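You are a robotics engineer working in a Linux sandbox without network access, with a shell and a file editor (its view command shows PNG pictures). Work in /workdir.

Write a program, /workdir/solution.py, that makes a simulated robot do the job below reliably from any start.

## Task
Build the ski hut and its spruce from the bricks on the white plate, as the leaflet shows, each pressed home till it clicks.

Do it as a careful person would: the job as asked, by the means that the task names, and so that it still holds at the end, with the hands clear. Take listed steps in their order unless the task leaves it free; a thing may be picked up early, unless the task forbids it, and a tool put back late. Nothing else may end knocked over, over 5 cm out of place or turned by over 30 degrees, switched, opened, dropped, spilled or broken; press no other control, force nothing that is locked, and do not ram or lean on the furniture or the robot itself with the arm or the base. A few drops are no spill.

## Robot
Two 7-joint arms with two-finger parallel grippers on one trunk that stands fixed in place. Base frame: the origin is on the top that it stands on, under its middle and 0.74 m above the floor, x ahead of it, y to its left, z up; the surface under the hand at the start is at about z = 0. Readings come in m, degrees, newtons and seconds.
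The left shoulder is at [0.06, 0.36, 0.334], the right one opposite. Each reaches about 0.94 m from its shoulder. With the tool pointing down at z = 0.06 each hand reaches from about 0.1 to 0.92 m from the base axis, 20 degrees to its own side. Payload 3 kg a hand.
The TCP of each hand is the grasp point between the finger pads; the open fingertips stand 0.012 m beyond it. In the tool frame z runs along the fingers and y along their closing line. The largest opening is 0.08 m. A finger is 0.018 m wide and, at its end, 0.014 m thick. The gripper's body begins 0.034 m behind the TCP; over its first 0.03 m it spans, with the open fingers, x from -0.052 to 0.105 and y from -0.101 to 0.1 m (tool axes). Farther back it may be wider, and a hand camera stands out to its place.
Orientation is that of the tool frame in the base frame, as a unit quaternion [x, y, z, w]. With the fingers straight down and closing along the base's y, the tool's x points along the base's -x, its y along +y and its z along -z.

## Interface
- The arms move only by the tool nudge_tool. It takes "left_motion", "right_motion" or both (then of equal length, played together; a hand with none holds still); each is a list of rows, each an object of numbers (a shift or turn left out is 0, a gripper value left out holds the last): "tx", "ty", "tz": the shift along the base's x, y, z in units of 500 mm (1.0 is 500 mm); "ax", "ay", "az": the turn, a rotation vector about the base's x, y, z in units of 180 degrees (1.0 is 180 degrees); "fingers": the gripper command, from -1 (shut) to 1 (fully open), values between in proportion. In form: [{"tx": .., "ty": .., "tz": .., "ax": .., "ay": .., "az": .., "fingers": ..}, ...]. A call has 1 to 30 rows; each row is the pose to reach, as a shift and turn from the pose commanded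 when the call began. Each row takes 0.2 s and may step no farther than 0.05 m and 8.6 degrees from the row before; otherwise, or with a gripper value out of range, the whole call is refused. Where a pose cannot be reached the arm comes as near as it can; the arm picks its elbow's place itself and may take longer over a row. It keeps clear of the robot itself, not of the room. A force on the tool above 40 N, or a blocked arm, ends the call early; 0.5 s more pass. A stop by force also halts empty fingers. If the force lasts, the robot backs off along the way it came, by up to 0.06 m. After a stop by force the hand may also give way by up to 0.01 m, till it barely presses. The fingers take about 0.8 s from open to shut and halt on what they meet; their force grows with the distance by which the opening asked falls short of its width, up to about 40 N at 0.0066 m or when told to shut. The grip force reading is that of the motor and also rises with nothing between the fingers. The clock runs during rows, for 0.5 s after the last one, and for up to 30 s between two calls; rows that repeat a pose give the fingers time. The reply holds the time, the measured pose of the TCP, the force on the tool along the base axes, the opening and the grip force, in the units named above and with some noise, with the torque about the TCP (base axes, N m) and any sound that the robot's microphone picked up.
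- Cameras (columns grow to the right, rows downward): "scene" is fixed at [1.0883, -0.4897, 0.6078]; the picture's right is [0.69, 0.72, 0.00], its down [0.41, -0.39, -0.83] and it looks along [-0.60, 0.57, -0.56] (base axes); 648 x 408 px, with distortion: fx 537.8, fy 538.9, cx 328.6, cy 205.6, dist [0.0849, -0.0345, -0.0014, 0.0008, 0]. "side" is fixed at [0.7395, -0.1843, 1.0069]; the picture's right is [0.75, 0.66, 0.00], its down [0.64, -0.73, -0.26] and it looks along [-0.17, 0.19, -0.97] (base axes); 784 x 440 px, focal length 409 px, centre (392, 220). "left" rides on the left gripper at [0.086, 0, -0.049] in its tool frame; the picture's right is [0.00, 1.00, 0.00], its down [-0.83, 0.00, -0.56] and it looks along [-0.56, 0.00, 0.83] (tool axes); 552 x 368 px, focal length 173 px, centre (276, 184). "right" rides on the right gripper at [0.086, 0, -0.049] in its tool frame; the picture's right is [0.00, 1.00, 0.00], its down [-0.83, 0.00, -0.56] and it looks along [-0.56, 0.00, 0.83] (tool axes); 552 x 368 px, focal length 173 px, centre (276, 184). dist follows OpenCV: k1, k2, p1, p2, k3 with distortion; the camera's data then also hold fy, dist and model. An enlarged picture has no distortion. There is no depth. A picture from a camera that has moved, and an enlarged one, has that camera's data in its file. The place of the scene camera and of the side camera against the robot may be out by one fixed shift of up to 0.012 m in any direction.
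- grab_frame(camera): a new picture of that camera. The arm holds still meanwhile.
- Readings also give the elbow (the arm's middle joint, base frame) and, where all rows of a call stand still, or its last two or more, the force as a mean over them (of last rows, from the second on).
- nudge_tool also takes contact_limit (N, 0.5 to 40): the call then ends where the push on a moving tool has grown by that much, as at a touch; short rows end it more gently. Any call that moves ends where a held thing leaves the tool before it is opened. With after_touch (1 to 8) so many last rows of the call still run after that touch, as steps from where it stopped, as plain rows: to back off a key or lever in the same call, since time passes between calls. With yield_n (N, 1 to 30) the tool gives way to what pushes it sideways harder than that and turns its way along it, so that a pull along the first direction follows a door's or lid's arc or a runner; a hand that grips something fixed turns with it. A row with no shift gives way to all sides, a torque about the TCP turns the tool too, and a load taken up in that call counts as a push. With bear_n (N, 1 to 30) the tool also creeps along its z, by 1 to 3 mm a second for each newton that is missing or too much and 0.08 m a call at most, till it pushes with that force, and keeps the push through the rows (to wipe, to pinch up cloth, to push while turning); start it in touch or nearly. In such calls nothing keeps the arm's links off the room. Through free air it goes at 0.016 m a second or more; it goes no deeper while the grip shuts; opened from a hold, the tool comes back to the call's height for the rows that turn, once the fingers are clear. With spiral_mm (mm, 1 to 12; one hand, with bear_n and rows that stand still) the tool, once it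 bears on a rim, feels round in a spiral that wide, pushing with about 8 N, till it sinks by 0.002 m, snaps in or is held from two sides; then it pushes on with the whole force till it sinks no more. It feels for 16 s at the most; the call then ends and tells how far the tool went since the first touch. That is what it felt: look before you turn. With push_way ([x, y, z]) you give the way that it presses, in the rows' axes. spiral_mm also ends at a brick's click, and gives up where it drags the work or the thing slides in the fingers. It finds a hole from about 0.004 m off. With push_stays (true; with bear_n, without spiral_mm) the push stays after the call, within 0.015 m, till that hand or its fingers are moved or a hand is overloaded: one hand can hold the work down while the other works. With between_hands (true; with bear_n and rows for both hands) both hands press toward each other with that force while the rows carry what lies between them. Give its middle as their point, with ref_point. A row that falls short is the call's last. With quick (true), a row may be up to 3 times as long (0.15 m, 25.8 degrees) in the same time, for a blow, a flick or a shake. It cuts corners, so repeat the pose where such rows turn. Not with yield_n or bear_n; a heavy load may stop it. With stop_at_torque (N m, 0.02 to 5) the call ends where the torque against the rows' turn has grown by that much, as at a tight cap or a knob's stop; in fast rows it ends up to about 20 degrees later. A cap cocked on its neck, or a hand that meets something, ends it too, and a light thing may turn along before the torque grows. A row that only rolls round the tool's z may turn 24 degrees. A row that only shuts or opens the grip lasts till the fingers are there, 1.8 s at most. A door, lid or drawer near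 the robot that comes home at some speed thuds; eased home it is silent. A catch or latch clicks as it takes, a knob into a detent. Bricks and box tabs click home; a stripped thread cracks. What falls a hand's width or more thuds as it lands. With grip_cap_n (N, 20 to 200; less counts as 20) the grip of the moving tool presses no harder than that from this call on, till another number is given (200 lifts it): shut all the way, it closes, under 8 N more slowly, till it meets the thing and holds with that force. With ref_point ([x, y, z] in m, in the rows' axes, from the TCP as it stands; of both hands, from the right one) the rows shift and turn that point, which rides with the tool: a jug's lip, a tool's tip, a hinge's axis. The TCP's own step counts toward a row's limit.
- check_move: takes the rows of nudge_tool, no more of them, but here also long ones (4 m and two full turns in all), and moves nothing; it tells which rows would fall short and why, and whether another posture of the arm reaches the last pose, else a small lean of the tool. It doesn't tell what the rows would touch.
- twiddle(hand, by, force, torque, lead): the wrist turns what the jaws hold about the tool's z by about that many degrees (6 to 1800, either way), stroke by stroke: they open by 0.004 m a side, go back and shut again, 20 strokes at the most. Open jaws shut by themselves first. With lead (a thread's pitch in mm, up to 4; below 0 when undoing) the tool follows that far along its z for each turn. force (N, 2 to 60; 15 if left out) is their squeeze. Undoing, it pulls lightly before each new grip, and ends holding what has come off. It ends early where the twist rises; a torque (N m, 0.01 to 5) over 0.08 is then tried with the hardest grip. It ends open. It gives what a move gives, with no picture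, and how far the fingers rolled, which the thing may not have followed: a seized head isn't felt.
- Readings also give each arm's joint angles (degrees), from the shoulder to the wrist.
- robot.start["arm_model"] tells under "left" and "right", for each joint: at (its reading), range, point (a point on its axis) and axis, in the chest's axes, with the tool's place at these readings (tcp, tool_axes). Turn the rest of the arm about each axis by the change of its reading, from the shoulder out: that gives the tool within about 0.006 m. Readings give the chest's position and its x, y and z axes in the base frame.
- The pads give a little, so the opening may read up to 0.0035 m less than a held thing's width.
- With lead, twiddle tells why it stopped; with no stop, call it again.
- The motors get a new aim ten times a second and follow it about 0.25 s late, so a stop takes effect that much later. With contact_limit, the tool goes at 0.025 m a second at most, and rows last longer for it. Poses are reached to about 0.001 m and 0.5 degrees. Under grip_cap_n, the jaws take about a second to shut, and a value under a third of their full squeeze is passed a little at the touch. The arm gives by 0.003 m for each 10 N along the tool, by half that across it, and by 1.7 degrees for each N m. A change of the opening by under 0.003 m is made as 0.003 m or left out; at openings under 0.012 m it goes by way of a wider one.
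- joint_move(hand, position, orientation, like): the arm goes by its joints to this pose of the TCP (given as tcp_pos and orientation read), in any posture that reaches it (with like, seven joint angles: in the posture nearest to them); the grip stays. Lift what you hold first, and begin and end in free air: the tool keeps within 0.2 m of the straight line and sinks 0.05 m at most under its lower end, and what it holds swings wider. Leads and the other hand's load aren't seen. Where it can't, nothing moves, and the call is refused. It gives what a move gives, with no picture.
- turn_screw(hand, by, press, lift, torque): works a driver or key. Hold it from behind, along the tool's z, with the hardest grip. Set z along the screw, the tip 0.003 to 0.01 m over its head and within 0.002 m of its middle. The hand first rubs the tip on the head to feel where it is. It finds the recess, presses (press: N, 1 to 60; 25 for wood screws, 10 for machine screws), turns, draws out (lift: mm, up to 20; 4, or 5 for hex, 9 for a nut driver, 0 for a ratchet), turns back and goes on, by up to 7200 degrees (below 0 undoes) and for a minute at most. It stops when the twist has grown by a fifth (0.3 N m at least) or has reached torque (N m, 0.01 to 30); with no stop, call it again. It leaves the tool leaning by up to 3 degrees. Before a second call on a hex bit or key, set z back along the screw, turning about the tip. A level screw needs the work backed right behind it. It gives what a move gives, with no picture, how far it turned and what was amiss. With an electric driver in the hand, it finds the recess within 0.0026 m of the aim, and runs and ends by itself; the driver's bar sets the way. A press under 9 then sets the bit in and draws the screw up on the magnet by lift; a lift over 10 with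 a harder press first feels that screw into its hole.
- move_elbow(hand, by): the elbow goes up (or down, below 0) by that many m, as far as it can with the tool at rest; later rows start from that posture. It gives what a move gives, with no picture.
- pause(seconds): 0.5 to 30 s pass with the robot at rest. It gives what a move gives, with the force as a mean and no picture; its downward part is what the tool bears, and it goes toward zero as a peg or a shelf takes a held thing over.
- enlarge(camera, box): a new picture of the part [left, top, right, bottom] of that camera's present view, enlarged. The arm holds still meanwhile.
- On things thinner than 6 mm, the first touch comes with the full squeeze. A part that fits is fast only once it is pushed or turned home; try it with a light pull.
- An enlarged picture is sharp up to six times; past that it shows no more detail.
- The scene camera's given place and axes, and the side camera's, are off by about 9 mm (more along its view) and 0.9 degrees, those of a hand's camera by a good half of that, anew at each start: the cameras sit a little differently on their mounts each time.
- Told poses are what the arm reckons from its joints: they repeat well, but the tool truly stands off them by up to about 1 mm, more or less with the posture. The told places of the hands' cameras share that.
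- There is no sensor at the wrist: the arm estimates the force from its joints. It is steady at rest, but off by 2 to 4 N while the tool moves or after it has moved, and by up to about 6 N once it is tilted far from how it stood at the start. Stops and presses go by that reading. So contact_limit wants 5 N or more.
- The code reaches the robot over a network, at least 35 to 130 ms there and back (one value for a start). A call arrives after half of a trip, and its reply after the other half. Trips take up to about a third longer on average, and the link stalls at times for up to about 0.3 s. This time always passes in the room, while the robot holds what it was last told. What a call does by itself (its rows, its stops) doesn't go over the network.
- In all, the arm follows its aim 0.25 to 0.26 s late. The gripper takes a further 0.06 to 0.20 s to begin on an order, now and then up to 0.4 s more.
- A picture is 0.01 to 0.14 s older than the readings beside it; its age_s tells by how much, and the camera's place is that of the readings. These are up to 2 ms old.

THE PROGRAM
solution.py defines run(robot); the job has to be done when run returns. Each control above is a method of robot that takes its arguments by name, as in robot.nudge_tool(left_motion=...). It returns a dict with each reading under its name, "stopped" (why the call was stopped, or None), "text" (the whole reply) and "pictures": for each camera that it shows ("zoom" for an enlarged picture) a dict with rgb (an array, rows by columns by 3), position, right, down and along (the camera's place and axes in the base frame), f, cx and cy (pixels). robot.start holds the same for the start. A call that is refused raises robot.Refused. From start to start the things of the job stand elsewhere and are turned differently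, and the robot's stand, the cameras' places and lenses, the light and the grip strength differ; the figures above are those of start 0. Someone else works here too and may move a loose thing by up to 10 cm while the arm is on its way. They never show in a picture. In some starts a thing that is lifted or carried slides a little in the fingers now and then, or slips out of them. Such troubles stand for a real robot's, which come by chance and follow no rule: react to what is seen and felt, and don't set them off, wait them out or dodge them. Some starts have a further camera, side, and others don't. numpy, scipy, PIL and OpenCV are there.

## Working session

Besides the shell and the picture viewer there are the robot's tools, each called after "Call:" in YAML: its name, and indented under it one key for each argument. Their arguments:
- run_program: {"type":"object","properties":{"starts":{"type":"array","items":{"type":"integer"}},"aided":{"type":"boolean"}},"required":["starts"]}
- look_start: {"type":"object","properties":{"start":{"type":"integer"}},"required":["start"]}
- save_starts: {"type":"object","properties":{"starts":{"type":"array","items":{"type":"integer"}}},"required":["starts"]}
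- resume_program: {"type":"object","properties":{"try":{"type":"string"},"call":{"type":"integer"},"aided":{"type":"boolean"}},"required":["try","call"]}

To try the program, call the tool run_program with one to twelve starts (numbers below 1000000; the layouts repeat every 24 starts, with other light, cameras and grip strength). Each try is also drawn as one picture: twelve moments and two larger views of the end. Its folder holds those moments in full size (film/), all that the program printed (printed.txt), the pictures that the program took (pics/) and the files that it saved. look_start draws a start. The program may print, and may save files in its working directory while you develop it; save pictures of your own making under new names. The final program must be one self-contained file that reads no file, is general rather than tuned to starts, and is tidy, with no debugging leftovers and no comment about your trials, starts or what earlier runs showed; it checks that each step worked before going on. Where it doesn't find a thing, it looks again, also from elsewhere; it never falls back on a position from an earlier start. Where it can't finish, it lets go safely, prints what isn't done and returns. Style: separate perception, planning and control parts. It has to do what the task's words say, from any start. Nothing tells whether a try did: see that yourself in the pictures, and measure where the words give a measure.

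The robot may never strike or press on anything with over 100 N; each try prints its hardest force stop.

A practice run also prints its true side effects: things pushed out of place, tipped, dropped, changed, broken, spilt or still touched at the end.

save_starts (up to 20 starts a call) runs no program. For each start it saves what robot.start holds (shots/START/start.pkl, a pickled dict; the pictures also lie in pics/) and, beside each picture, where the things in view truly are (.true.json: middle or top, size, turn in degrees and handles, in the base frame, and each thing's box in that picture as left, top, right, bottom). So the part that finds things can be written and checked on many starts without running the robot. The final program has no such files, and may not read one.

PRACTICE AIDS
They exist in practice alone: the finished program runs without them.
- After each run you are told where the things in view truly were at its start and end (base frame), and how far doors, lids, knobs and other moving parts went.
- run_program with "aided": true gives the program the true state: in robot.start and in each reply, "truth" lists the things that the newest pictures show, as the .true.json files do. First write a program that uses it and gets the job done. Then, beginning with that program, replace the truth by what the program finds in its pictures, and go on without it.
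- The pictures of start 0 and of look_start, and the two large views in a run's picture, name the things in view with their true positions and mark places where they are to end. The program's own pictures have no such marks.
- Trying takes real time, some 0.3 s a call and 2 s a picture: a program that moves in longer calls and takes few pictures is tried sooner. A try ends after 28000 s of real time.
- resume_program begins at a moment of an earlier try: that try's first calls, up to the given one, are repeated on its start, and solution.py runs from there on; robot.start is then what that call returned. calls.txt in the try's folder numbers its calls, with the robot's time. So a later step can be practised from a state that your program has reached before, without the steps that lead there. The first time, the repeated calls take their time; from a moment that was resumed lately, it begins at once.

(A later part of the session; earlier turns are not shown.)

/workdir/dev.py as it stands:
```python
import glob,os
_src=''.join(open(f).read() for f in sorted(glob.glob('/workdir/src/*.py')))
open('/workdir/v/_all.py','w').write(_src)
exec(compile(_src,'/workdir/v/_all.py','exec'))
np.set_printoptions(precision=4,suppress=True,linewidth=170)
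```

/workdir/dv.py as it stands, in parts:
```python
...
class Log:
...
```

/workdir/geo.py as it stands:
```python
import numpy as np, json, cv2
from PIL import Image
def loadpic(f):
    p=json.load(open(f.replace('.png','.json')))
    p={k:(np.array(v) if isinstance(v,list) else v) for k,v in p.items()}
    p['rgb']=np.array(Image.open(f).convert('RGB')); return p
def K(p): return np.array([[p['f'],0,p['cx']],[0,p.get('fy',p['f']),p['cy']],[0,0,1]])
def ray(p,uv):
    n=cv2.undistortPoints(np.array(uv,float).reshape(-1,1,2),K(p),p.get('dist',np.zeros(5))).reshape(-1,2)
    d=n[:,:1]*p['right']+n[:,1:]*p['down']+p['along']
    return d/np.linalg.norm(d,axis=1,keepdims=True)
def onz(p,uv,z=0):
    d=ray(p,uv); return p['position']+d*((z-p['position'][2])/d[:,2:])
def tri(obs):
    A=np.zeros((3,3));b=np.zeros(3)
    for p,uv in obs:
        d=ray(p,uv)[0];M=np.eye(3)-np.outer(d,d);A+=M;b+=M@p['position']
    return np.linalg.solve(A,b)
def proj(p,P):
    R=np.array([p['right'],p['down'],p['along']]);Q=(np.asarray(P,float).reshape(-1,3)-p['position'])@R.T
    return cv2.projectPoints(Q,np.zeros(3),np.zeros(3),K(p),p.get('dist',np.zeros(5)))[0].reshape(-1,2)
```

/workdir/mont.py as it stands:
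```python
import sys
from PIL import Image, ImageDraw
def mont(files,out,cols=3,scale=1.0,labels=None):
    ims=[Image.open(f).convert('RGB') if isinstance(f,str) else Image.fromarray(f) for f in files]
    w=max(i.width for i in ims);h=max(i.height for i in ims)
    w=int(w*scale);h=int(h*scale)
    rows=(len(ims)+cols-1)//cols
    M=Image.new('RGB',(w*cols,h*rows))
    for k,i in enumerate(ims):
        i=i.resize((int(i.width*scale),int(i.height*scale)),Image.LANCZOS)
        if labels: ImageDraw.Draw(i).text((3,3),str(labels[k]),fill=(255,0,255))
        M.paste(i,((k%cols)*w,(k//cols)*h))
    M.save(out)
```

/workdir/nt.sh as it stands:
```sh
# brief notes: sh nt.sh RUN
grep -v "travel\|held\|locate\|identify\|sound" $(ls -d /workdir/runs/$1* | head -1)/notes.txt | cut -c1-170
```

Call:
run_program:
  starts: [1,3,4,5,6,7,8,9,10,11,12,14]
  aided: true

```text
start 1: the program ran to its end; ended at 334 s after 367 calls; force stops 0; side effects: none; picture: runs/020_start1/film.png
truly, at the start (base frame, m): white base plate middle [0.554, 0.019, 0.005], turned -61.0 degrees; brown two-by-four brick middle [0.888, 0.101, 0.012], turned 55.0 degrees; brown two-by-two brick middle [0.509, 0.146, 0.012], turned 27.0 degrees; yellow two-by-two brick middle [0.211, -0.187, 0.012], turned 142.0 degrees; brown two-by-four brick middle [0.176, 0.05, 0.012], turned 95.0 degrees; brown two-by-four brick middle [0.795, -0.008, 0.012], turned -175.0 degrees; red two-by-two sloped brick middle [0.411, 0.15, 0.012], turned -99.0 degrees; red two-by-two sloped brick middle [0.361, 0.123, 0.012], turned -177.0 degrees; red two-by-two sloped brick middle [0.372, -0.179, 0.012], turned 146.0 degrees; red two-by-two sloped brick middle [0.476, -0.112, 0.012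], turned 37.0 degrees; grey two-by-two brick middle [0.633, -0.152, 0.012], turned -72.0 degrees; white two-by-two building plate middle [0.605, 0.137, 0.005], turned 83.0 degrees; brown round brick middle [0.705, 0.055, 0.012], turned -103.0 degrees; green two-by-four brick middle [0.121, 0.213, 0.012], turned 57.0 degrees; green two-by-two sloped brick middle [0.285, 0.107, 0.012], turned -178.0 degrees; green two-by-two sloped brick middle [0.137, -0.04, 0.012], turned -146.0 degrees
truly, at the end (base frame, m): white base plate middle [0.556, 0.017, 0.005], turned -62.0 degrees; brown two-by-four brick middle [0.868, 0.09, 0.012], turned 13.0 degrees; brown two-by-two brick middle [0.519, 0.051, 0.018], turned -62.0 degrees; yellow two-by-two brick middle [0.534, 0.023, 0.018], turned 118.0 degrees; brown two-by-four brick middle [0.555, 0.052, 0.018], turned 118.0 degrees; brown two-by-four brick middle [0.548, 0.031, 0.037], turned -152.0 degrees; red two-by-two sloped brick middle [0.411, 0.15, 0.012], turned -99.0 degrees; red two-by-two sloped brick middle [0.361, 0.123, 0.012], turned -177.0 degrees; red two-by-two sloped brick middle [0.372, -0.179, 0.012], turned 146.0 degrees; red two-by-two sloped brick middle [0.476, -0.112, 0.012], turned 37.0 degrees; grey two-by-two brick middle [0.633, -0.152, 0.012], turned -72.0 degrees; white two-by-two building plate middle [0.605, 0.137, 0.005], turned 83.0 degrees; brown round brick middle [0.705, 0.055, 0.012], turned -103.0 degrees; green two-by-four brick middle [0.121, 0.213, 0.012], turned 57.0 degrees; green two-by-two sloped brick middle [0.285, 0.107, 0.012], turned -178.0 degrees; green two-by-two sloped brick middle [0.137, -0.04, 0.012], turned -146.0 degrees
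Setback: the spot for the brick isn't free.
Setback: the spot for the brick isn't free.
Setback: the spot for the brick isn't free.
Setback: the spot for the brick isn't free.
Setback: the spot for the brick isn't free.
Setback: the spot for the brick isn't free.
GIVEN UP the brown 2x4 can't be brought home
While winding up: the spot for the brick isn't free.
While winding up: the spot for the brick isn't free.
Not built in: brown 2x4, red slope, red slope, red slope, red slope, white flat 2x2, grey 2x2, brown round, green 2x4, green slope, green slope, green 2x2.
real 658 s, cpu 45 s, 84 views

start 3: the program ran to its end; ended at 650 s after 775 calls; force stops 0; side effects: none; picture: runs/020_start3/film.png
truly, at the start (base frame, m): white base plate middle [0.604, 0.043, 0.005], turned 96.0 degrees; brown two-by-four brick middle [0.497, 0.058, 0.012], turned -124.0 degrees; brown two-by-two brick middle [0.83, 0.044, 0.012], turned -40.0 degrees; yellow two-by-two brick middle [0.254, 0.068, 0.012], turned 58.0 degrees; brown two-by-four brick middle [0.257, -0.185, 0.012], turned -78.0 degrees; brown two-by-four brick middle [0.833, 0.179, 0.012], turned -82.0 degrees; red two-by-two sloped brick middle [0.155, -0.021, 0.012], turned -180.0 degrees; red two-by-two sloped brick middle [0.409, 0.14, 0.012], turned 81.0 degrees; red two-by-two sloped brick middle [0.515, -0.121, 0.012], turned -11.0 degrees; red two-by-two sloped brick middle [0.428, -0.095, 0.012], turned 27.0 degrees; grey two-by-two brick middle [0.57, -0.149, 0.012], turned 11.0 degrees; white two-by-two building plate middle [0.854, -0.02, 0.005], turned -98.0 degrees; brown round brick middle [0.777, -0.113, 0.012], turned 180.0 degrees; green two-by-four brick middle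 [0.225, 0.274, 0.012], turned 62.0 degrees; green two-by-two sloped brick middle [0.231, -0.075, 0.012], turned -52.0 degrees; green two-by-two sloped brick middle [0.158, 0.131, 0.012], turned -148.0 degrees
truly, at the end (base frame, m): white base plate middle [0.608, 0.042, 0.005], turned 95.0 degrees; brown two-by-four brick middle [0.621, 0.075, 0.018], turned -85.0 degrees; brown two-by-two brick middle [0.588, 0.088, 0.018], turned -85.0 degrees; yellow two-by-two brick middle [0.591, 0.056, 0.018], turned 95.0 degrees; brown two-by-four brick middle [0.607, 0.057, 0.037], turned 5.0 degrees; brown two-by-four brick middle [0.604, 0.089, 0.037], turned -175.0 degrees; red two-by-two sloped brick middle [0.591, 0.056, 0.057], turned -85.0 degrees; red two-by-two sloped brick middle [0.588, 0.088, 0.057], turned 95.0 degrees; red two-by-two sloped brick middle [0.623, 0.059, 0.057], turned -85.0 degrees; red two-by-two sloped brick middle [0.62, 0.091, 0.057], turned 95.0 degrees; grey two-by-two brick middle [0.621, 0.075, 0.076], turned 6.0 degrees; white two-by-two building plate middle [0.589, 0.072, 0.069], turned -84.0 degrees; brown round brick middle [0.613, -0.006, 0.018], turned -175.0 degrees; green two-by-four brick middle [0.52, -0.054, 0.012], turned -162.0 degrees; green two-by-two sloped brick middle [0.231, -0.075, 0.012], turned -52.0 degrees; green two-by-two sloped brick middle [0.158, 0.131, 0.012], turned -148.0 degrees
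Setback: the spot for the brick isn't free.
Setback: the spot for the brick isn't free.
Setback: the spot for the brick isn't free.
Setback: the spot for the brick isn't free.
Setback: the spot for the brick isn't free.
Setback: the spot for the brick isn't free.
GIVEN UP the green 2x4 can't be brought home
While winding up: the spot for the brick isn't free.
While winding up: the spot for the brick isn't free.
Not built in: green 2x4, green slope, green slope, green 2x2.
real 1317 s, cpu 82 s, 154 views

start 4: the program ran to its end; ended at 872 s after 974 calls; force stops 2, the hardest at 72 N; side effects: none; picture: runs/020_start4/film.png
truly, at the start (base frame, m): white base plate middle [0.482, -0.052, 0.005], turned 79.0 degrees; brown two-by-four brick middle [0.801, 0.188, 0.012], turned 86.0 degrees; brown two-by-two brick middle [0.737, 0.183, 0.012], turned -131.0 degrees; yellow two-by-two brick middle [0.234, -0.035, 0.012], turned -28.0 degrees; brown two-by-four brick middle [0.357, 0.072, 0.012], turned -127.0 degrees; brown two-by-four brick middle [0.772, -0.178, 0.012], turned -100.0 degrees; red two-by-two sloped brick middle [0.362, -0.148, 0.012], turned -154.0 degrees; red two-by-two sloped brick middle [0.051, -0.081, 0.012], turned 16.0 degrees; red two-by-two sloped brick middle [0.236, 0.123, 0.012], turned -71.0 degrees; red two-by-two sloped brick middle [0.754, 0.034, 0.012], turned 141.0 degrees; grey two-by-two brick middle [0.863, -0.114, 0.012], turned -142.0 degrees; white two-by-two building plate middle [0.623, -0.049, 0.005], turned -100.0 degrees; brown round brick middle [0.834, 0.01, 0.012], turned -32.0 degrees; green two-by-four brick middle [0.445, 0.076, 0.012], turned -5.0 degrees; green two-by-two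 sloped brick middle [0.332, 0.178, 0.012], turned -40.0 degrees; green two-by-two sloped brick middle [0.167, 0.262, 0.012], turned -131.0 degrees
truly, at the end (base frame, m): white base plate middle [0.486, -0.05, 0.005], turned 79.0 degrees; brown two-by-four brick middle [0.483, -0.066, 0.037], turned 169.0 degrees; brown two-by-two brick middle [0.492, -0.101, 0.018], turned -101.0 degrees; yellow two-by-two brick middle [0.498, -0.069, 0.018], turned -11.0 degrees; brown two-by-four brick middle [0.464, -0.079, 0.018], turned -101.0 degrees; brown two-by-four brick middle [0.477, -0.098, 0.037], turned -11.0 degrees; red two-by-two sloped brick middle [0.467, -0.063, 0.057], turned 79.0 degrees; red two-by-two sloped brick middle [0.492, -0.101, 0.057], turned -101.0 degrees; red two-by-two sloped brick middle [0.461, -0.095, 0.057], turned -101.0 degrees; red two-by-two sloped brick middle [0.498, -0.069, 0.057], turned 79.0 degrees; grey two-by-two brick middle [0.464, -0.079, 0.076], turned -11.0 degrees; white two-by-two building plate middle [0.495, -0.085, 0.069], turned -101.0 degrees; brown round brick middle [0.495, -0.003, 0.018], turned -101.0 degrees; green two-by-four brick middle [0.495, -0.003, 0.037], turned -11.0 degrees; green two-by-two sloped brick middle [0.51, -0.006, 0.057], turned -11.0 degrees; green two-by-two sloped brick middle [0.129, 0.282, 0.012], turned -174.0 degrees
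Setback: the fingers have missed the green slope.
Setback: the right arm was stopped: stopped in row 2 (right hand): the held thing left the tool; the commanded pose is now the measured one.
Setback: the right arm can't go on along its way.
Setback: no way is found to bring the green slope to its place.
Setback: no way is found to bring the green slope to its place.
Setback: the right arm can't go on along its way.
Setback: no way is found to bring the green slope to its place.
GIVEN UP the green slope can't be brought home
Not built in: green slope, green 2x2.
real 1626 s, cpu 174 s, 199 views

start 5: the program ran to its end; ended at 901 s after 1028 calls; force stops 1, the hardest at 40 N; side effects: none; picture: runs/020_start5/film.png
truly, at the start (base frame, m): white base plate middle [0.438, 0.075, 0.005], turned 2.0 degrees; brown two-by-four brick middle [0.656, -0.219, 0.012], turned 55.0 degrees; brown two-by-two brick middle [0.595, 0.113, 0.012], turned -146.0 degrees; yellow two-by-two brick middle [0.212, -0.092, 0.012], turned 164.0 degrees; brown two-by-four brick middle [0.216, -0.001, 0.012], turned 51.0 degrees; brown two-by-four brick middle [0.803, -0.01, 0.012], turned -119.0 degrees; red two-by-two sloped brick middle [0.413, -0.022, 0.012], turned 111.0 degrees; red two-by-two sloped brick middle [0.299, 0.049, 0.012], turned -130.0 degrees; red two-by-two sloped brick middle [0.551, 0.167, 0.012], turned -4.0 degrees; red two-by-two sloped brick middle [0.475, -0.044, 0.012], turned -25.0 degrees; grey two-by-two brick middle [0.613, 0.18, 0.012], turned -135.0 degrees; white two-by-two building plate middle [0.701, 0.007, 0.005], turned 176.0 degrees; brown round brick middle [0.571, 0.033, 0.012], turned 174.0 degrees; green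 two-by-four brick middle [0.116, -0.053, 0.012], turned 46.0 degrees; green two-by-two sloped brick middle [0.213, 0.281, 0.012], turned 50.0 degrees; green two-by-two sloped brick middle [0.246, 0.17, 0.012], turned -151.0 degrees
truly, at the end (base frame, m): white base plate middle [0.445, 0.074, 0.005], turned 4.0 degrees; brown two-by-four brick middle [0.492, 0.077, 0.037], turned 94.0 degrees; brown two-by-two brick middle [0.491, 0.093, 0.018], turned -176.0 degrees; yellow two-by-two brick middle [0.459, 0.091, 0.018], turned -176.0 degrees; brown two-by-four brick middle [0.478, 0.06, 0.018], turned 4.0 degrees; brown two-by-four brick middle [0.461, 0.075, 0.037], turned -86.0 degrees; red two-by-two sloped brick middle [0.494, 0.061, 0.057], turned 4.0 degrees; red two-by-two sloped brick middle [0.462, 0.059, 0.057], turned -176.0 degrees; red two-by-two sloped brick middle [0.491, 0.093, 0.057], turned 4.0 degrees; red two-by-two sloped brick middle [0.459, 0.091, 0.057], turned -176.0 degrees; grey two-by-two brick middle [0.478, 0.06, 0.076], turned -86.0 degrees; white two-by-two building plate middle [0.475, 0.092, 0.069], turned -176.0 degrees; brown round brick middle [0.397, 0.07, 0.018], turned 94.0 degrees; green two-by-four brick middle [0.397, 0.07, 0.037], turned -86.0 degrees; green two-by-two sloped brick middle [0.396, 0.086, 0.057], turned 94.0 degrees; green two-by-two sloped brick middle [0.398, 0.054, 0.057], turned -86.0 degrees
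Setback: the left arm was stopped: stopped in row 6 (left hand): the held thing left the tool; the commanded pose is now the measured one.
Setback: the plate isn't where it was.
Setback: the right arm was stopped: stopped in row 1 (right hand): the held thing left the tool; the commanded pose is now the measured one.
The hut and the spruce are built; every brick has clicked home.
real 1715 s, cpu 130 s, 208 views

start 6: the program ran to its end; ended at 941 s after 1045 calls; force stops 1, the hardest at 41 N; side effects: none; picture: runs/020_start6/film.png
truly, at the start (base frame, m): white base plate middle [0.382, 0.091, 0.005], turned -85.0 degrees; brown two-by-four brick middle [0.508, -0.084, 0.012], turned 136.0 degrees; brown two-by-two brick middle [0.501, 0.183, 0.012], turned -27.0 degrees; yellow two-by-two brick middle [0.353, 0.192, 0.012], turned -179.0 degrees; brown two-by-four brick middle [0.424, 0.284, 0.012], turned 48.0 degrees; brown two-by-four brick middle [0.501, -0.171, 0.012], turned -55.0 degrees; red two-by-two sloped brick middle [0.258, 0.567, 0.012], turned 83.0 degrees; red two-by-two sloped brick middle [0.385, 0.506, 0.012], turned -10.0 degrees; red two-by-two sloped brick middle [0.515, 0.265, 0.012], turned 106.0 degrees; red two-by-two sloped brick middle [0.204, 0.186, 0.012], turned 160.0 degrees; grey two-by-two brick middle [0.241, -0.102, 0.012], turned 146.0 degrees; white two-by-two building plate middle [0.281, -0.202, 0.005], turned -75.0 degrees; brown round brick middle [0.223, 0.034, 0.012], turned 102.0 degrees; green two-by-four brick middle [0.408, 0.426, 0.012], turned -35.0 degrees; green two-by-two sloped brick middle [0.454, 0.353, 0.012], turned -78.0 degrees; green two-by-two sloped brick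 middle [0.323, 0.466, 0.012], turned -43.0 degrees
truly, at the end (base frame, m): white base plate middle [0.393, 0.097, 0.005], turned -86.0 degrees; brown two-by-four brick middle [0.392, 0.113, 0.037], turned -176.0 degrees; brown two-by-two brick middle [0.374, 0.144, 0.018], turned 4.0 degrees; yellow two-by-two brick middle [0.376, 0.112, 0.018], turned -176.0 degrees; brown two-by-four brick middle [0.39, 0.145, 0.037], turned 4.0 degrees; brown two-by-four brick middle [0.407, 0.13, 0.018], turned -86.0 degrees; red two-by-two sloped brick middle [0.374, 0.144, 0.057], turned 94.0 degrees; red two-by-two sloped brick middle [0.408, 0.115, 0.057], turned -86.0 degrees; red two-by-two sloped brick middle [0.376, 0.112, 0.057], turned -86.0 degrees; red two-by-two sloped brick middle [0.405, 0.146, 0.057], turned 94.0 degrees; grey two-by-two brick middle [0.407, 0.131, 0.076], turned -176.0 degrees; white two-by-two building plate middle [0.375, 0.128, 0.069], turned -86.0 degrees; brown round brick middle [0.397, 0.05, 0.018], turned 94.0 degrees; green two-by-four brick middle [0.397, 0.05, 0.037], turned -176.0 degrees; green two-by-two sloped brick middle [0.413, 0.051, 0.057], turned 4.0 degrees; green two-by-two sloped brick middle [0.381, 0.048, 0.057], turned -176.0 degrees
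The hut and the spruce are built; every brick has clicked home.
real 1743 s, cpu 118 s, 221 views

start 7: the program ran to its end; ended at 826 s after 900 calls; force stops 0; side effects: none; picture: runs/020_start7/film.png
truly, at the start (base frame, m): white base plate middle [0.523, 0.122, 0.005], turned 171.0 degrees; brown two-by-four brick middle [0.704, 0.004, 0.012], turned -94.0 degrees; brown two-by-two brick middle [0.617, 0.031, 0.012], turned -166.0 degrees; yellow two-by-two brick middle [0.427, -0.127, 0.012], turned 137.0 degrees; brown two-by-four brick middle [0.255, 0.095, 0.012], turned -54.0 degrees; brown two-by-four brick middle [0.772, 0.109, 0.012], turned -95.0 degrees; red two-by-two sloped brick middle [0.05, 0.121, 0.012], turned 3.0 degrees; red two-by-two sloped brick middle [0.219, -0.146, 0.012], turned 71.0 degrees; red two-by-two sloped brick middle [0.234, -0.012, 0.012], turned -105.0 degrees; red two-by-two sloped brick middle [0.824, 0.183, 0.012], turned 58.0 degrees; grey two-by-two brick middle [0.483, -0.003, 0.012], turned 33.0 degrees; white two-by-two building plate middle [0.819, 0.02, 0.005], turned 11.0 degrees; brown round brick middle [0.671, -0.133, 0.012], turned 82.0 degrees; green two-by-four brick middle [0.593, -0.056, 0.012], turned -7.0 degrees; green two-by-two sloped brick middle [0.397, 0.003, 0.012], turned -98.0 degrees; green two-by-two sloped brick middle [0.332, 0.134, 0.012], turned -7.0 degrees
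truly, at the end (base frame, m): white base plate middle [0.525, 0.12, 0.005], turned 171.0 degrees; brown two-by-four brick middle [0.554, 0.099, 0.018], turned -9.0 degrees; brown two-by-two brick middle [0.575, 0.129, 0.018], turned 171.0 degrees; yellow two-by-two brick middle [0.543, 0.133, 0.018], turned 171.0 degrees; brown two-by-four brick middle [0.541, 0.118, 0.037], turned -99.0 degrees; brown two-by-four brick middle [0.572, 0.113, 0.037], turned -99.0 degrees; red two-by-two sloped brick middle [0.543, 0.133, 0.057], turned 171.0 degrees; red two-by-two sloped brick middle [0.57, 0.097, 0.057], turned -9.0 degrees; red two-by-two sloped brick middle [0.538, 0.102, 0.057], turned 171.0 degrees; red two-by-two sloped brick middle [0.575, 0.129, 0.057], turned -9.0 degrees; grey two-by-two brick middle [0.554, 0.099, 0.076], turned 81.0 degrees; white two-by-two building plate middle [0.559, 0.131, 0.069], turned 81.0 degrees; brown round brick middle [0.477, 0.127, 0.018], turned 81.0 degrees; green two-by-four brick middle [0.477, 0.127, 0.037], turned 81.0 degrees; green two-by-two sloped brick middle [0.475, 0.112, 0.057], turned -99.0 degrees; green two-by-two sloped brick middle [0.48, 0.143, 0.057], turned 81.0 degrees
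The hut and the spruce are built; every brick has clicked home.
real 1545 s, cpu 104 s, 190 views

start 8: the program ran to its end; ended at 792 s after 908 calls; force stops 0; side effects: none; picture: runs/020_start8/film.png
truly, at the start (base frame, m): white base plate middle [0.524, 0.059, 0.005], turned 173.0 degrees; brown two-by-four brick middle [0.748, -0.131, 0.012], turned -89.0 degrees; brown two-by-two brick middle [0.75, -0.034, 0.012], turned 0.0 degrees; yellow two-by-two brick middle [0.414, 0.052, 0.012], turned -167.0 degrees; brown two-by-four brick middle [0.496, 0.173, 0.012], turned 107.0 degrees; brown two-by-four brick middle [0.861, 0.03, 0.012], turned -98.0 degrees; red two-by-two sloped brick middle [0.219, 0.04, 0.012], turned -163.0 degrees; red two-by-two sloped brick middle [0.144, -0.014, 0.012], turned -61.0 degrees; red two-by-two sloped brick middle [0.21, 0.195, 0.012], turned -29.0 degrees; red two-by-two sloped brick middle [0.717, 0.05, 0.012], turned 30.0 degrees; grey two-by-two brick middle [0.577, -0.053, 0.012], turned -96.0 degrees; white two-by-two building plate middle [0.638, -0.011, 0.005], turned 51.0 degrees; brown round brick middle [0.675, 0.143, 0.012], turned -11.0 degrees; green two-by-four brick middle [0.425, -0.058, 0.012], turned -51.0 degrees; green two-by-two sloped brick middle [0.337, 0.088, 0.012], turned 140.0 degrees; green two-by-two sloped brick middle [0.398, 0.126, 0.012], turned -101.0 degrees
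truly, at the end (base frame, m): white base plate middle [0.531, 0.063, 0.005], turned 172.0 degrees; brown two-by-four brick middle [0.516, 0.065, 0.037], turned -98.0 degrees; brown two-by-two brick middle [0.482, 0.053, 0.018], turned -8.0 degrees; yellow two-by-two brick middle [0.514, 0.049, 0.018], turned -98.0 degrees; brown two-by-four brick middle [0.502, 0.083, 0.018], turned 172.0 degrees; brown two-by-four brick middle [0.484, 0.069, 0.037], turned -98.0 degrees; red two-by-two sloped brick middle [0.486, 0.085, 0.057], turned 172.0 degrees; red two-by-two sloped brick middle [0.482, 0.053, 0.057], turned 172.0 degrees; red two-by-two sloped brick middle [0.514, 0.049, 0.057], turned -8.0 degrees; red two-by-two sloped brick middle [0.518, 0.081, 0.057], turned -8.0 degrees; grey two-by-two brick middle [0.502, 0.083, 0.076], turned -97.0 degrees; white two-by-two building plate middle [0.498, 0.051, 0.069], turned 83.0 degrees; brown round brick middle [0.579, 0.056, 0.018], turned 82.0 degrees; green two-by-four brick middle [0.579, 0.056, 0.037], turned 83.0 degrees; green two-by-two sloped brick middle [0.581, 0.072, 0.057], turned 82.0 degrees; green two-by-two sloped brick middle [0.577, 0.041, 0.057], turned -98.0 degrees
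Setback: the red slope isn't where it was.
The hut and the spruce are built; every brick has clicked home.
real 1531 s, cpu 100 s, 181 views

start 9: the program ran to its end; ended at 797 s after 907 calls; force stops 0; side effects: none; picture: runs/020_start9/film.png
truly, at the start (base frame, m): white base plate middle [0.447, 0.069, 0.005], turned -176.0 degrees; brown two-by-four brick middle [0.726, 0.055, 0.012], turned 116.0 degrees; brown two-by-two brick middle [0.59, 0.08, 0.012], turned -151.0 degrees; yellow two-by-two brick middle [0.339, 0.15, 0.012], turned 176.0 degrees; brown two-by-four brick middle [0.099, 0.19, 0.012], turned 41.0 degrees; brown two-by-four brick middle [0.827, -0.124, 0.012], turned 106.0 degrees; red two-by-two sloped brick middle [0.192, -0.194, 0.012], turned -134.0 degrees; red two-by-two sloped brick middle [0.17, 0.024, 0.012], turned 111.0 degrees; red two-by-two sloped brick middle [0.077, 0.097, 0.012], turned 120.0 degrees; red two-by-two sloped brick middle [0.779, -0.02, 0.012], turned 26.0 degrees; grey two-by-two brick middle [0.56, 0.187, 0.012], turned 3.0 degrees; white two-by-two building plate middle [0.63, -0.133, 0.005], turned -119.0 degrees; brown round brick middle [0.631, -0.035, 0.012], turned 41.0 degrees; green two-by-four brick middle [0.387, -0.049, 0.012], turned 113.0 degrees; green two-by-two sloped brick middle [0.256, 0.044, 0.012], turned -40.0 degrees; green two-by-two sloped brick middle [0.334, 0.054, 0.012], turned 4.0 degrees
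truly, at the end (base frame, m): white base plate middle [0.452, 0.072, 0.005], turned -178.0 degrees; brown two-by-four brick middle [0.419, 0.087, 0.018], turned -178.0 degrees; brown two-by-two brick middle [0.404, 0.054, 0.018], turned -178.0 degrees; yellow two-by-two brick middle [0.436, 0.055, 0.018], turned -178.0 degrees; brown two-by-four brick middle [0.404, 0.07, 0.037], turned 92.0 degrees; brown two-by-four brick middle [0.436, 0.071, 0.037], turned 92.0 degrees; red two-by-two sloped brick middle [0.404, 0.054, 0.057], turned -178.0 degrees; red two-by-two sloped brick middle [0.403, 0.086, 0.057], turned -178.0 degrees; red two-by-two sloped brick middle [0.436, 0.055, 0.057], turned 2.0 degrees; red two-by-two sloped brick middle [0.435, 0.087, 0.057], turned 2.0 degrees; grey two-by-two brick middle [0.419, 0.087, 0.076], turned 2.0 degrees; white two-by-two building plate middle [0.42, 0.055, 0.069], turned -88.0 degrees; brown round brick middle [0.5, 0.074, 0.018], turned 2.0 degrees; green two-by-four brick middle [0.5, 0.074, 0.037], turned 92.0 degrees; green two-by-two sloped brick middle [0.5, 0.058, 0.057], turned -88.0 degrees; green two-by-two sloped brick middle [0.499, 0.09, 0.057], turned 92.0 degrees
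Setback: the red slope isn't where it was.
Setback: the fingers have missed the red slope.
The hut and the spruce are built; every brick has clicked home.
real 1499 s, cpu 120 s, 191 views

start 10: the program ran to its end; ended at 966 s after 1116 calls; force stops 1, the hardest at 41 N; side effects: none; picture: runs/020_start10/film.png
truly, at the start (base frame, m): white base plate middle [0.415, 0.086, 0.005], turned 87.0 degrees; brown two-by-four brick middle [0.673, 0.099, 0.012], turned 141.0 degrees; brown two-by-two brick middle [0.783, 0.246, 0.012], turned -154.0 degrees; yellow two-by-two brick middle [0.173, -0.132, 0.012], turned 88.0 degrees; brown two-by-four brick middle [0.164, 0.115, 0.012], turned 89.0 degrees; brown two-by-four brick middle [0.816, -0.069, 0.012], turned 109.0 degrees; red two-by-two sloped brick middle [0.393, -0.076, 0.012], turned -36.0 degrees; red two-by-two sloped brick middle [0.525, 0.109, 0.012], turned -105.0 degrees; red two-by-two sloped brick middle [0.629, -0.041, 0.012], turned -122.0 degrees; red two-by-two sloped brick middle [0.505, 0.19, 0.012], turned -170.0 degrees; grey two-by-two brick middle [0.652, 0.03, 0.012], turned -167.0 degrees; white two-by-two building plate middle [0.755, 0.128, 0.005], turned 140.0 degrees; brown round brick middle [0.771, 0.052, 0.012], turned 111.0 degrees; green two-by-four brick middle [0.472, -0.167, 0.012], turned -151.0 degrees; green two-by-two sloped brick middle [0.252, -0.098, 0.012], turned 88.0 degrees; green two-by-two sloped brick middle [0.306, 0.136, 0.012], turned -160.0 degrees
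truly, at the end (base frame, m): white base plate middle [0.417, 0.089, 0.005], turned 88.0 degrees; brown two-by-four brick middle [0.434, 0.12, 0.018], turned 88.0 degrees; brown two-by-two brick middle [0.403, 0.137, 0.018], turned 178.0 degrees; yellow two-by-two brick middle [0.401, 0.105, 0.018], turned 88.0 degrees; brown two-by-four brick middle [0.417, 0.105, 0.037], turned 178.0 degrees; brown two-by-four brick middle [0.419, 0.137, 0.037], turned 178.0 degrees; red two-by-two sloped brick middle [0.435, 0.136, 0.057], turned 88.0 degrees; red two-by-two sloped brick middle [0.401, 0.106, 0.057], turned -92.0 degrees; red two-by-two sloped brick middle [0.433, 0.104, 0.057], turned -92.0 degrees; red two-by-two sloped brick middle [0.485, 0.216, 0.016], turned 56.0 degrees; grey two-by-two brick middle [0.652, 0.03, 0.012], turned -167.0 degrees; white two-by-two building plate middle [0.755, 0.128, 0.005], turned 140.0 degrees; brown round brick middle [0.771, 0.052, 0.012], turned 111.0 degrees; green two-by-four brick middle [0.472, -0.167, 0.012], turned -151.0 degrees; green two-by-two sloped brick middle [0.252, -0.098, 0.012], turned 88.0 degrees; green two-by-two sloped brick middle [0.306, 0.136, 0.012], turned -160.0 degrees
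Setback: the red slope isn't where it was.
Setback: the right arm was stopped: stopped in row 2 (right hand): the held thing left the tool; the commanded pose is now the measured one.
Setback: no way is found to bring the red slope to its place.
Setback: no way is found to bring the red slope to its place.
Setback: no way is found to bring the red slope to its place.
Setback: no way is found to bring the red slope to its place.
Setback: no way is found to bring the red slope to its place.
GIVEN UP the red slope can't be brought home
Not built in: red slope, white flat 2x2, grey 2x2, brown round, green 2x4, green slope, green slope, green 2x2.
real 1819 s, cpu 227 s, 473 views

start 11: the program ran to its end; ended at 705 s after 798 calls; force stops 0; side effects: none; picture: runs/020_start11/film.png
truly, at the start (base frame, m): white base plate middle [0.49, 0.141, 0.005], turned 94.0 degrees; brown two-by-four brick middle [0.536, 0.021, 0.012], turned 157.0 degrees; brown two-by-two brick middle [0.595, 0.098, 0.012], turned 174.0 degrees; yellow two-by-two brick middle [0.28, 0.078, 0.012], turned 106.0 degrees; brown two-by-four brick middle [0.115, -0.081, 0.012], turned 18.0 degrees; brown two-by-four brick middle [0.697, -0.051, 0.012], turned -121.0 degrees; red two-by-two sloped brick middle [0.185, 0.166, 0.012], turned 141.0 degrees; red two-by-two sloped brick middle [0.247, 0.135, 0.012], turned -170.0 degrees; red two-by-two sloped brick middle [0.628, -0.136, 0.012], turned -102.0 degrees; red two-by-two sloped brick middle [0.407, -0.095, 0.012], turned -131.0 degrees; grey two-by-two brick middle [0.774, 0.057, 0.012], turned -89.0 degrees; white two-by-two building plate middle [0.633, -0.012, 0.005], turned 90.0 degrees; brown round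 brick middle [0.798, -0.216, 0.012], turned 176.0 degrees; green two-by-four brick middle [0.111, 0.166, 0.012], turned 1.0 degrees; green two-by-two sloped brick middle [0.374, 0.057, 0.012], turned -49.0 degrees; green two-by-two sloped brick middle [0.329, -0.002, 0.012], turned 40.0 degrees
truly, at the end (base frame, m): white base plate middle [0.493, 0.143, 0.005], turned 93.0 degrees; brown two-by-four brick middle [0.507, 0.176, 0.018], turned 94.0 degrees; brown two-by-two brick middle [0.474, 0.19, 0.018], turned -176.0 degrees; yellow two-by-two brick middle [0.476, 0.158, 0.018], turned 94.0 degrees; brown two-by-four brick middle [0.49, 0.191, 0.037], turned -176.0 degrees; brown two-by-four brick middle [0.492, 0.159, 0.037], turned -176.0 degrees; red two-by-two sloped brick middle [0.506, 0.192, 0.057], turned 94.0 degrees; red two-by-two sloped brick middle [0.476, 0.158, 0.057], turned -86.0 degrees; red two-by-two sloped brick middle [0.508, 0.16, 0.057], turned -86.0 degrees; red two-by-two sloped brick middle [0.474, 0.19, 0.057], turned 94.0 degrees; grey two-by-two brick middle [0.507, 0.176, 0.076], turned -86.0 degrees; white two-by-two building plate middle [0.475, 0.174, 0.07], turned 93.0 degrees; brown round brick middle [0.496, 0.095, 0.018], turned -177.0 degrees; green two-by-four brick middle [0.496, 0.095, 0.037], turned 3.0 degrees; green two-by-two sloped brick middle [0.48, 0.095, 0.06], turned -177.0 degrees; green two-by-two sloped brick middle [0.512, 0.096, 0.057], turned 3.0 degrees
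GIVEN UP the green slope has clicked into a wrong place
Not built in: green slope, green 2x2.
real 1385 s, cpu 90 s, 166 views

start 12: the program ran to its end; ended at 490 s after 498 calls; force stops 0; side effects: none; picture: runs/020_start12/film.png
truly, at the start (base frame, m): white base plate middle [0.442, -0.12, 0.005], turned -75.0 degrees; brown two-by-four brick middle [0.558, -0.128, 0.012], turned -9.0 degrees; brown two-by-two brick middle [0.613, 0.05, 0.012], turned -136.0 degrees; yellow two-by-two brick middle [0.484, 0.051, 0.012], turned 61.0 degrees; brown two-by-four brick middle [0.273, 0.151, 0.012], turned 114.0 degrees; brown two-by-four brick middle [0.602, -0.033, 0.012], turned -79.0 degrees; red two-by-two sloped brick middle [0.379, 0.011, 0.012], turned 155.0 degrees; red two-by-two sloped brick middle [0.547, 0.047, 0.012], turned -27.0 degrees; red two-by-two sloped brick middle [0.192, 0.303, 0.012], turned -121.0 degrees; red two-by-two sloped brick middle [0.795, -0.102, 0.012], turned 79.0 degrees; grey two-by-two brick middle [0.643, -0.15, 0.012], turned -102.0 degrees; white two-by-two building plate middle [0.665, 0.111, 0.005], turned 32.0 degrees; brown round brick middle [0.819, 0.196, 0.012], turned 174.0 degrees; green two-by-four brick middle [0.167, 0.012, 0.012], turned 38.0 degrees; green two-by-two sloped brick middle [0.245, -0.117, 0.012], turned 29.0 degrees; green two-by-two sloped brick middle [0.56, 0.158, 0.012], turned 14.0 degrees
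truly, at the end (base frame, m): white base plate middle [0.445, -0.119, 0.005], turned -75.0 degrees; brown two-by-four brick middle [0.457, -0.165, 0.037], turned 15.0 degrees; brown two-by-two brick middle [0.472, -0.161, 0.018], turned -165.0 degrees; yellow two-by-two brick middle [0.464, -0.13, 0.018], turned 105.0 degrees; brown two-by-four brick middle [0.449, -0.134, 0.037], turned -165.0 degrees; brown two-by-four brick middle [0.437, -0.154, 0.018], turned -75.0 degrees; red two-by-two sloped brick middle [0.433, -0.138, 0.057], turned 105.0 degrees; red two-by-two sloped brick middle [0.441, -0.169, 0.057], turned -75.0 degrees; red two-by-two sloped brick middle [0.167, 0.334, 0.012], turned 146.0 degrees; red two-by-two sloped brick middle [0.464, -0.13, 0.057], turned 105.0 degrees; grey two-by-two brick middle [0.643, -0.15, 0.012], turned -102.0 degrees; white two-by-two building plate middle [0.665, 0.111, 0.005], turned 32.0 degrees; brown round brick middle [0.819, 0.196, 0.012], turned 174.0 degrees; green two-by-four brick middle [0.167, 0.012, 0.012], turned 38.0 degrees; green two-by-two sloped brick middle [0.245, -0.117, 0.012], turned 29.0 degrees; green two-by-two sloped brick middle [0.56, 0.158, 0.012], turned 14.0 degrees
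Setback: the left arm was stopped: stopped in row 2 (left hand): the held thing left the tool; the commanded pose is now the measured one.
Setback: no way is found to bring the red slope to its place.
Setback: no way is found to bring the red slope to its place.
Setback: no way is found to bring the red slope to its place.
Setback: no way is found to bring the red slope to its place.
Setback: no way is found to bring the red slope to its place.
GIVEN UP the red slope can't be brought home
Not built in: red slope, white flat 2x2, grey 2x2, brown round, green 2x4, green slope, green slope, green 2x2.
real 958 s, cpu 103 s, 114 views

start 14: the program ran to its end; ended at 870 s after 994 calls; force stops 2, the hardest at 41 N; side effects: none; picture: runs/020_start14/film.png
truly, at the start (base frame, m): white base plate middle [0.488, 0.108, 0.005], turned -98.0 degrees; brown two-by-four brick middle [0.659, 0.094, 0.012], turned 148.0 degrees; brown two-by-two brick middle [0.718, 0.167, 0.012], turned 125.0 degrees; yellow two-by-two brick middle [0.17, -0.037, 0.012], turned 121.0 degrees; brown two-by-four brick middle [0.381, 0.047, 0.012], turned 55.0 degrees; brown two-by-four brick middle [0.676, -0.152, 0.012], turned -24.0 degrees; red two-by-two sloped brick middle [0.196, -0.15, 0.012], turned 53.0 degrees; red two-by-two sloped brick middle [0.305, 0.066, 0.012], turned 112.0 degrees; red two-by-two sloped brick middle [0.309, -0.075, 0.012], turned -88.0 degrees; red two-by-two sloped brick middle [0.829, 0.163, 0.012], turned 93.0 degrees; grey two-by-two brick middle [0.822, 0.108, 0.012], turned 24.0 degrees; white two-by-two building plate middle [0.581, 0.054, 0.005], turned -162.0 degrees; brown round brick middle [0.652, -0.001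, 0.012], turned -176.0 degrees; green two-by-four brick middle [0.5, -0.088, 0.012], turned -20.0 degrees; green two-by-two sloped brick middle [0.305, 0.171, 0.012], turned -43.0 degrees; green two-by-two sloped brick middle [0.159, 0.073, 0.012], turned 108.0 degrees
truly, at the end (base frame, m): white base plate middle [0.482, 0.108, 0.005], turned -98.0 degrees; brown two-by-four brick middle [0.48, 0.092, 0.037], turned 172.0 degrees; brown two-by-two brick middle [0.491, 0.058, 0.018], turned 82.0 degrees; yellow two-by-two brick middle [0.496, 0.09, 0.018], turned 82.0 degrees; brown two-by-four brick middle [0.462, 0.078, 0.018], turned 82.0 degrees; brown two-by-four brick middle [0.475, 0.06, 0.037], turned -8.0 degrees; red two-by-two sloped brick middle [0.491, 0.058, 0.057], turned -98.0 degrees; red two-by-two sloped brick middle [0.464, 0.094, 0.057], turned 82.0 degrees; red two-by-two sloped brick middle [0.46, 0.063, 0.057], turned -98.0 degrees; red two-by-two sloped brick middle [0.496, 0.09, 0.057], turned 82.0 degrees; grey two-by-two brick middle [0.462, 0.078, 0.076], turned -8.0 degrees; white two-by-two building plate middle [0.493, 0.074, 0.069], turned 172.0 degrees; brown round brick middle [0.488, 0.155, 0.018], turned 172.0 degrees; green two-by-four brick middle [0.488, 0.155, 0.037], turned -8.0 degrees; green two-by-two sloped brick middle [0.504, 0.153, 0.057], turned -8.0 degrees; green two-by-two sloped brick middle [0.473, 0.158, 0.057], turned 172.0 degrees
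Setback: the red slope isn't where it was.
The hut and the spruce are built; every brick has clicked home.
real 1681 s, cpu 117 s, 199 views
```

```bash
cd /workdir
sh nt.sh 020_start11 | tail -14; grep -n "locate\|held" runs/020_start11/notes.txt | tail -6 | cut -c1-170; echo; sh nt.sh 020_start12 | tail -22 | head -12; echo; sh nt.sh 020_start4 | tail -32
```

```text
 660.2 v154 elbow
 670.5 v157 fingers 0 0.0311 23.1 (371.10 60.90 18.90 | 179.69 -0.14 130.56)
 677.7 v157 elbow
 677.7 v158     off seat (-0.64 0.47 59.49 | -0.22 -1.21 0.12)
 680.9 v159     off seat (1.48 2.46 9.91 | -0.24 0.62 0.02)
 683.0 v160     off seat (-0.35 -0.34 5.78 | 0.21 0.28 0.15)
 685.1 v161     off seat (-0.60 -0.01 5.72 | 0.15 0.34 0.02)
 687.3 v162     off seat (-0.55 0.07 6.06 | -0.16 -0.50 0.02)
 689.5 v163     off seat (1.29 0.13 5.48 | 0.16 0.04 -0.06)
 691.8 v164     off seat (-0.28 -0.40 6.53 | -0.03 0.06 -0.03)
 693.7 v164 !! nudge_tool None ['heard: click']
 694.5 v164 press None -3.2/1 -3.2/-0
 695.5 v164 fingers 0.0361 0.0362 0.0 (485.60 94.90 67.10 | 179.77 -0.11 3.32)
 699.0 v165 elbow
473: 687.3 v162 locate white base plate 15 (493.33 143.17 0.12 | -0.25 0.23 -86.26) q 0.72 (0.70 0.74)
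475: 689.5 v163   held green slope (-5.88 -0.24 19.63 | 179.45 0.39 179.70) q 0.80
476: 689.5 v163 locate white base plate 15 (493.15 143.31 0.34 | -0.21 0.21 -86.32) q 0.69 (0.66 0.73)
478: 691.8 v164   held green slope (-5.41 0.04 18.93 | 179.38 0.37 179.63) q 0.80
479: 691.8 v164 locate white base plate 15 (493.15 143.08 0.09 | -0.21 0.22 -86.27) q 0.70 (0.67 0.73)
484: 696.4 v165 locate white base plate 16 (493.26 143.41 0.05 | -0.11 0.01 -86.39) q 0.61 (0.61 0.61)

 407.4 v103 press None -1.7/4 -2.7/7 -4.0/8 -4.5/15 -4.3/1
 409.5 v103 fingers 0.04 0.0402 0.0 (466.10 -136.90 109.80 | -179.82 0.14 -75.05)
 409.5 v104 STATE 8 call 456
 409.5 v104 PLAN red slope [0.19  0.304] left relay to [0.39 0.  ] grasp (8.32 0.22 23.70 | -172.09 -47.22 -135.48)  askew room 2 10 cpu 10.9
 425.5 v104 elbow
 428.6 v104 elbow
 432.6 v104 elbow
 434.4 v104 elbow
 439.6 v107 fingers 0 0.0285 22.0 (188.70 295.50 25.00 | -171.91 -47.27 103.44)
 441.5 v107 fingers 0 0.0 17.9 (197.70 274.10 75.30 | -172.22 -47.17 103.59)
 443.4 v109 STATE 9 call 483
 443.4 v109 HINDERED no way is found to bring the red slope to its place

 771.1 v186 fingers 0.0358 0.0359 0.1 (503.70 -4.90 64.50 | 179.89 -0.01 169.22)
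 771.9 v187 STATE 18 call 910
 771.9 v187 PLAN green slope [0.155 0.273] right relay to [ 0.38 -0.  ] grasp (18.70 15.14 21.81 | -172.86 13.70 78.32)  askew room 6 12 cpu 8.3
 783.0 v187 elbow
 789.3 v187 elbow
 791.1 v187 elbow
 795.9 v190 fingers 0 0.0207 26.9 (158.40 250.80 26.70 | -173.11 13.96 -43.02)
 797.8 v190 fingers 0 0.0 19.9 (159.90 241.80 74.20 | -172.73 13.44 -42.49)
 799.7 v190 elbow
 804.3 v190 elbow
 804.3 v192 STATE 19 call 940
 804.3 v192 PLAN green slope [0.127 0.283] right relay to [ 0.38 -0.  ] grasp (-17.17 21.59 19.17 | 176.51 22.41 85.81)  askew room -3 15 cpu 8.6
 818.3 v192 elbow
 820.1 v192 elbow
 820.1 v194 SHORT 0 1 [64, 33, 16, 126, 2, 2, -18] right hand would fall short: row 1 (row 1: the arm would meet the robot's body; short by 0.027 m and 0.0 degrees; no cl
 821.7 v194 elbow
 821.7 v194 SHORT 0 1 [64, 33, 16, 126, 2, 2, -18] right hand would fall short: row 1 (row 1: the arm would meet the robot's body; short by 0.027 m and 0.0 degrees; no cl
 821.7 v194 HINDERED the right arm can't go on along its way
 823.5 v195 STATE 20 call 956
 823.5 v195 HINDERED no way is found to bring the green slope to its place
 833.1 v196 STATE 21 call 959
 833.1 v196 HINDERED no way is found to bring the green slope to its place
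 842.4 v197 STATE 22 call 962
 842.4 v197 PLAN green slope [0.129 0.283] right relay to [ 0.38 -0.  ] grasp (-13.88 19.20 25.32 | 170.71 -48.44 1.80)  askew room -3 38 cpu 8.3
 855.1 v197 SHORT 3 6 [55, 15, 5, 137, 47, 64, 20] right hand would fall short: row 6 (row 6: the arm would meet the robot's body; short by 0.003 m and 0.0 degrees; no cl
 856.3 v197 SHORT 0 3 [57, 27, 8, 118, 46, 66, 29] right hand would fall short: row 3 (row 3: the arm would meet the robot's body; short by 0.003 m and 0.0 degrees; no cl
 856.3 v197 SHORT 0 3 [57, 27, 8, 118, 46, 66, 29] right hand would fall short: row 3 (row 3: the arm would meet the robot's body; short by 0.003 m and 0.0 degrees; no cl
 856.3 v197 HINDERED the right arm can't go on along its way
 858.0 v198 STATE 23 call 971
 858.0 v198 HINDERED no way is found to bring the green slope to its place
 858.0 v198 HINDERED the green slope can't be brought home
 872.1 v198 elbow
```

```bash
cd /workdir && sh nt.sh 020_start11 | grep -B1 -A0 "press\|click" | grep "press\|click" | tail -12 | cut -c1-150; python - <<'E'
from dv import *
L=Log('020_start11');last=None
print(L.views[-1]['truth'][0])
for t,c,T in L.d['truth']:
    if t<590: continue
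    s=[(n.split()[0][0]+n.split()[-2][:5],tuple(np.round(np.array(c)*1e3,1)),y,ti) for n,c,y,ti in T if ('green' in n or 'round' in n) and c[2]>0.013]
    s=' '.join('%s(%g %g %g|%g %s)'%(n,*c,y,ti) for n,c,y,ti in s)
    if s!=last and (t>640): print(round(t,1),s)
    last=s
E
```

```text
 482.0 v120 !! nudge_tool None ['heard: click']
 482.8 v120 press None -2.2/3 -2.6/8 -3.0/11 -4.2/10 -5.6/11 -5.7/1
 521.0 v128 !! nudge_tool None ['heard: click']
 521.8 v128 press None -2.9/5 -3.2/8 -4.5/8 -6.3/9 -6.3/-0
 565.4 v136 !! nudge_tool None ['heard: click']
 566.2 v136 press None -2.3/1 -2.5/4 -3.0/8 -4.6/8 -5.9/9 -5.9/0
 617.0 v146 !! nudge_tool None ['heard: click']
 617.8 v146 press None -2.7/2 -3.1/8 -4.2/9 -5.7/8 -5.6/1
 654.0 v153 !! nudge_tool None ['heard: click']
 654.8 v153 press None -2.9/2 -3.6/6 -3.8/8 -5.8/7 -6.2/11 -6.3/16 -6.4/18 -6.3/-1
 693.7 v164 !! nudge_tool None ['heard: click']
 694.5 v164 press None -3.2/1 -3.2/-0
{'name': 'white base plate', 'centre': [0.493, 0.143, 0.005], 'size': [0.128, 0.096, 0.011], 'yaw': 93.0, 'tilt': 0, 'foot_top_z': [0.0, 0.011]}
640.1 bround(497 95 18|-176 0) gtwo-b(497 95 37|4 0) gslope(513 97 115|4 0)
642.1 bround(497 95 18|-176 0) gtwo-b(497 95 37|4 0) gslope(515 94 84|3 0)
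643.5 bround(497 95 18|-176 0) gtwo-b(497 95 37|4 0) gslope(516 94 66|4 0)
645.7 bround(497 95 18|-176 0) gtwo-b(497 95 37|4 0) gslope(513 96 63|3 1)
647.7 bround(496 95 18|-177 0) gtwo-b(496 95 37|3 1) gslope(513 96 60|3 1)
648.7 bround(496 95 18|-177 0) gtwo-b(497 95 37|3 1) gslope(513 96 59|3 1)
649.7 bround(497 95 18|-177 0) gtwo-b(497 95 38|3 1) gslope(513 96 59|3 1)
651.0 bround(497 95 18|-177 0) gtwo-b(497 95 38|3 1) gslope(513 96 57|3 1)
654.0 bround(497 95 18|-177 0) gtwo-b(497 95 38|3 1) gslope(513 96 56|3 1)
654.8 bround(495 95 18|-177 0) gtwo-b(496 95 38|3 1) gslope(512 96 56|3 1)
656.2 bround(496 95 18|-177 0) gtwo-b(496 95 38|3 1) gslope(512 96 56|3 1)
671.6 bround(496 95 18|-177 0) gtwo-b(496 95 38|3 1) gslope(375 58 73|-49 1) gslope(512 96 56|3 1)
672.7 bround(496 95 18|-177 0) gtwo-b(496 95 38|3 1) gslope(375 58 115|-49 1) gslope(512 96 56|3 1)
676.8 bround(496 95 18|-177 0) gtwo-b(496 95 38|3 1) gslope(481 94 116|-176 0) gslope(512 96 56|3 1)
679.5 bround(496 95 18|-177 0) gtwo-b(496 95 38|3 1) gslope(477 93 83|-177 1) gslope(512 96 56|3 1)
680.9 bround(496 95 18|-177 0) gtwo-b(496 95 38|3 1) gslope(479 92 67|-176 1) gslope(512 96 56|3 1)
680.9 bround(496 95 18|-177 0) gtwo-b(496 95 38|3 1) gslope(478 92 67|-176 1) gslope(512 96 56|3 1)
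683.0 bround(496 95 18|-177 0) gtwo-b(496 95 38|3 1) gslope(480 95 62|-176 0) gslope(512 96 56|3 1)
683.0 bround(496 95 18|-177 0) gtwo-b(496 95 38|3 1) gslope(480 95 63|-176 0) gslope(512 96 56|3 1)
685.1 bround(496 95 18|-177 0) gtwo-b(496 95 38|3 1) gslope(480 94 62|-176 0) gslope(512 96 56|3 1)
685.1 bround(496 95 18|-177 0) gtwo-b(496 95 38|3 1) gslope(480 94 63|-176 0) gslope(512 96 56|3 1)
687.3 bround(496 95 18|-177 0) gtwo-b(496 95 38|3 1) gslope(480 94 63|-176 1) gslope(512 96 56|3 1)
687.3 bround(496 95 18|-177 0) gtwo-b(496 95 38|3 1) gslope(480 94 63|-177 1) gslope(512 96 56|3 1)
689.5 bround(496 95 18|-177 0) gtwo-b(496 95 38|3 1) gslope(479 94 63|-177 0) gslope(512 96 56|3 1)
691.8 bround(496 95 18|-177 0) gtwo-b(496 95 38|3 1) gslope(480 95 63|-177 0) gslope(512 96 56|3 1)
693.7 bround(496 95 18|-177 0) gtwo-b(496 95 37|3 1) gslope(480 95 60|-177 0) gslope(512 96 57|3 0)
```

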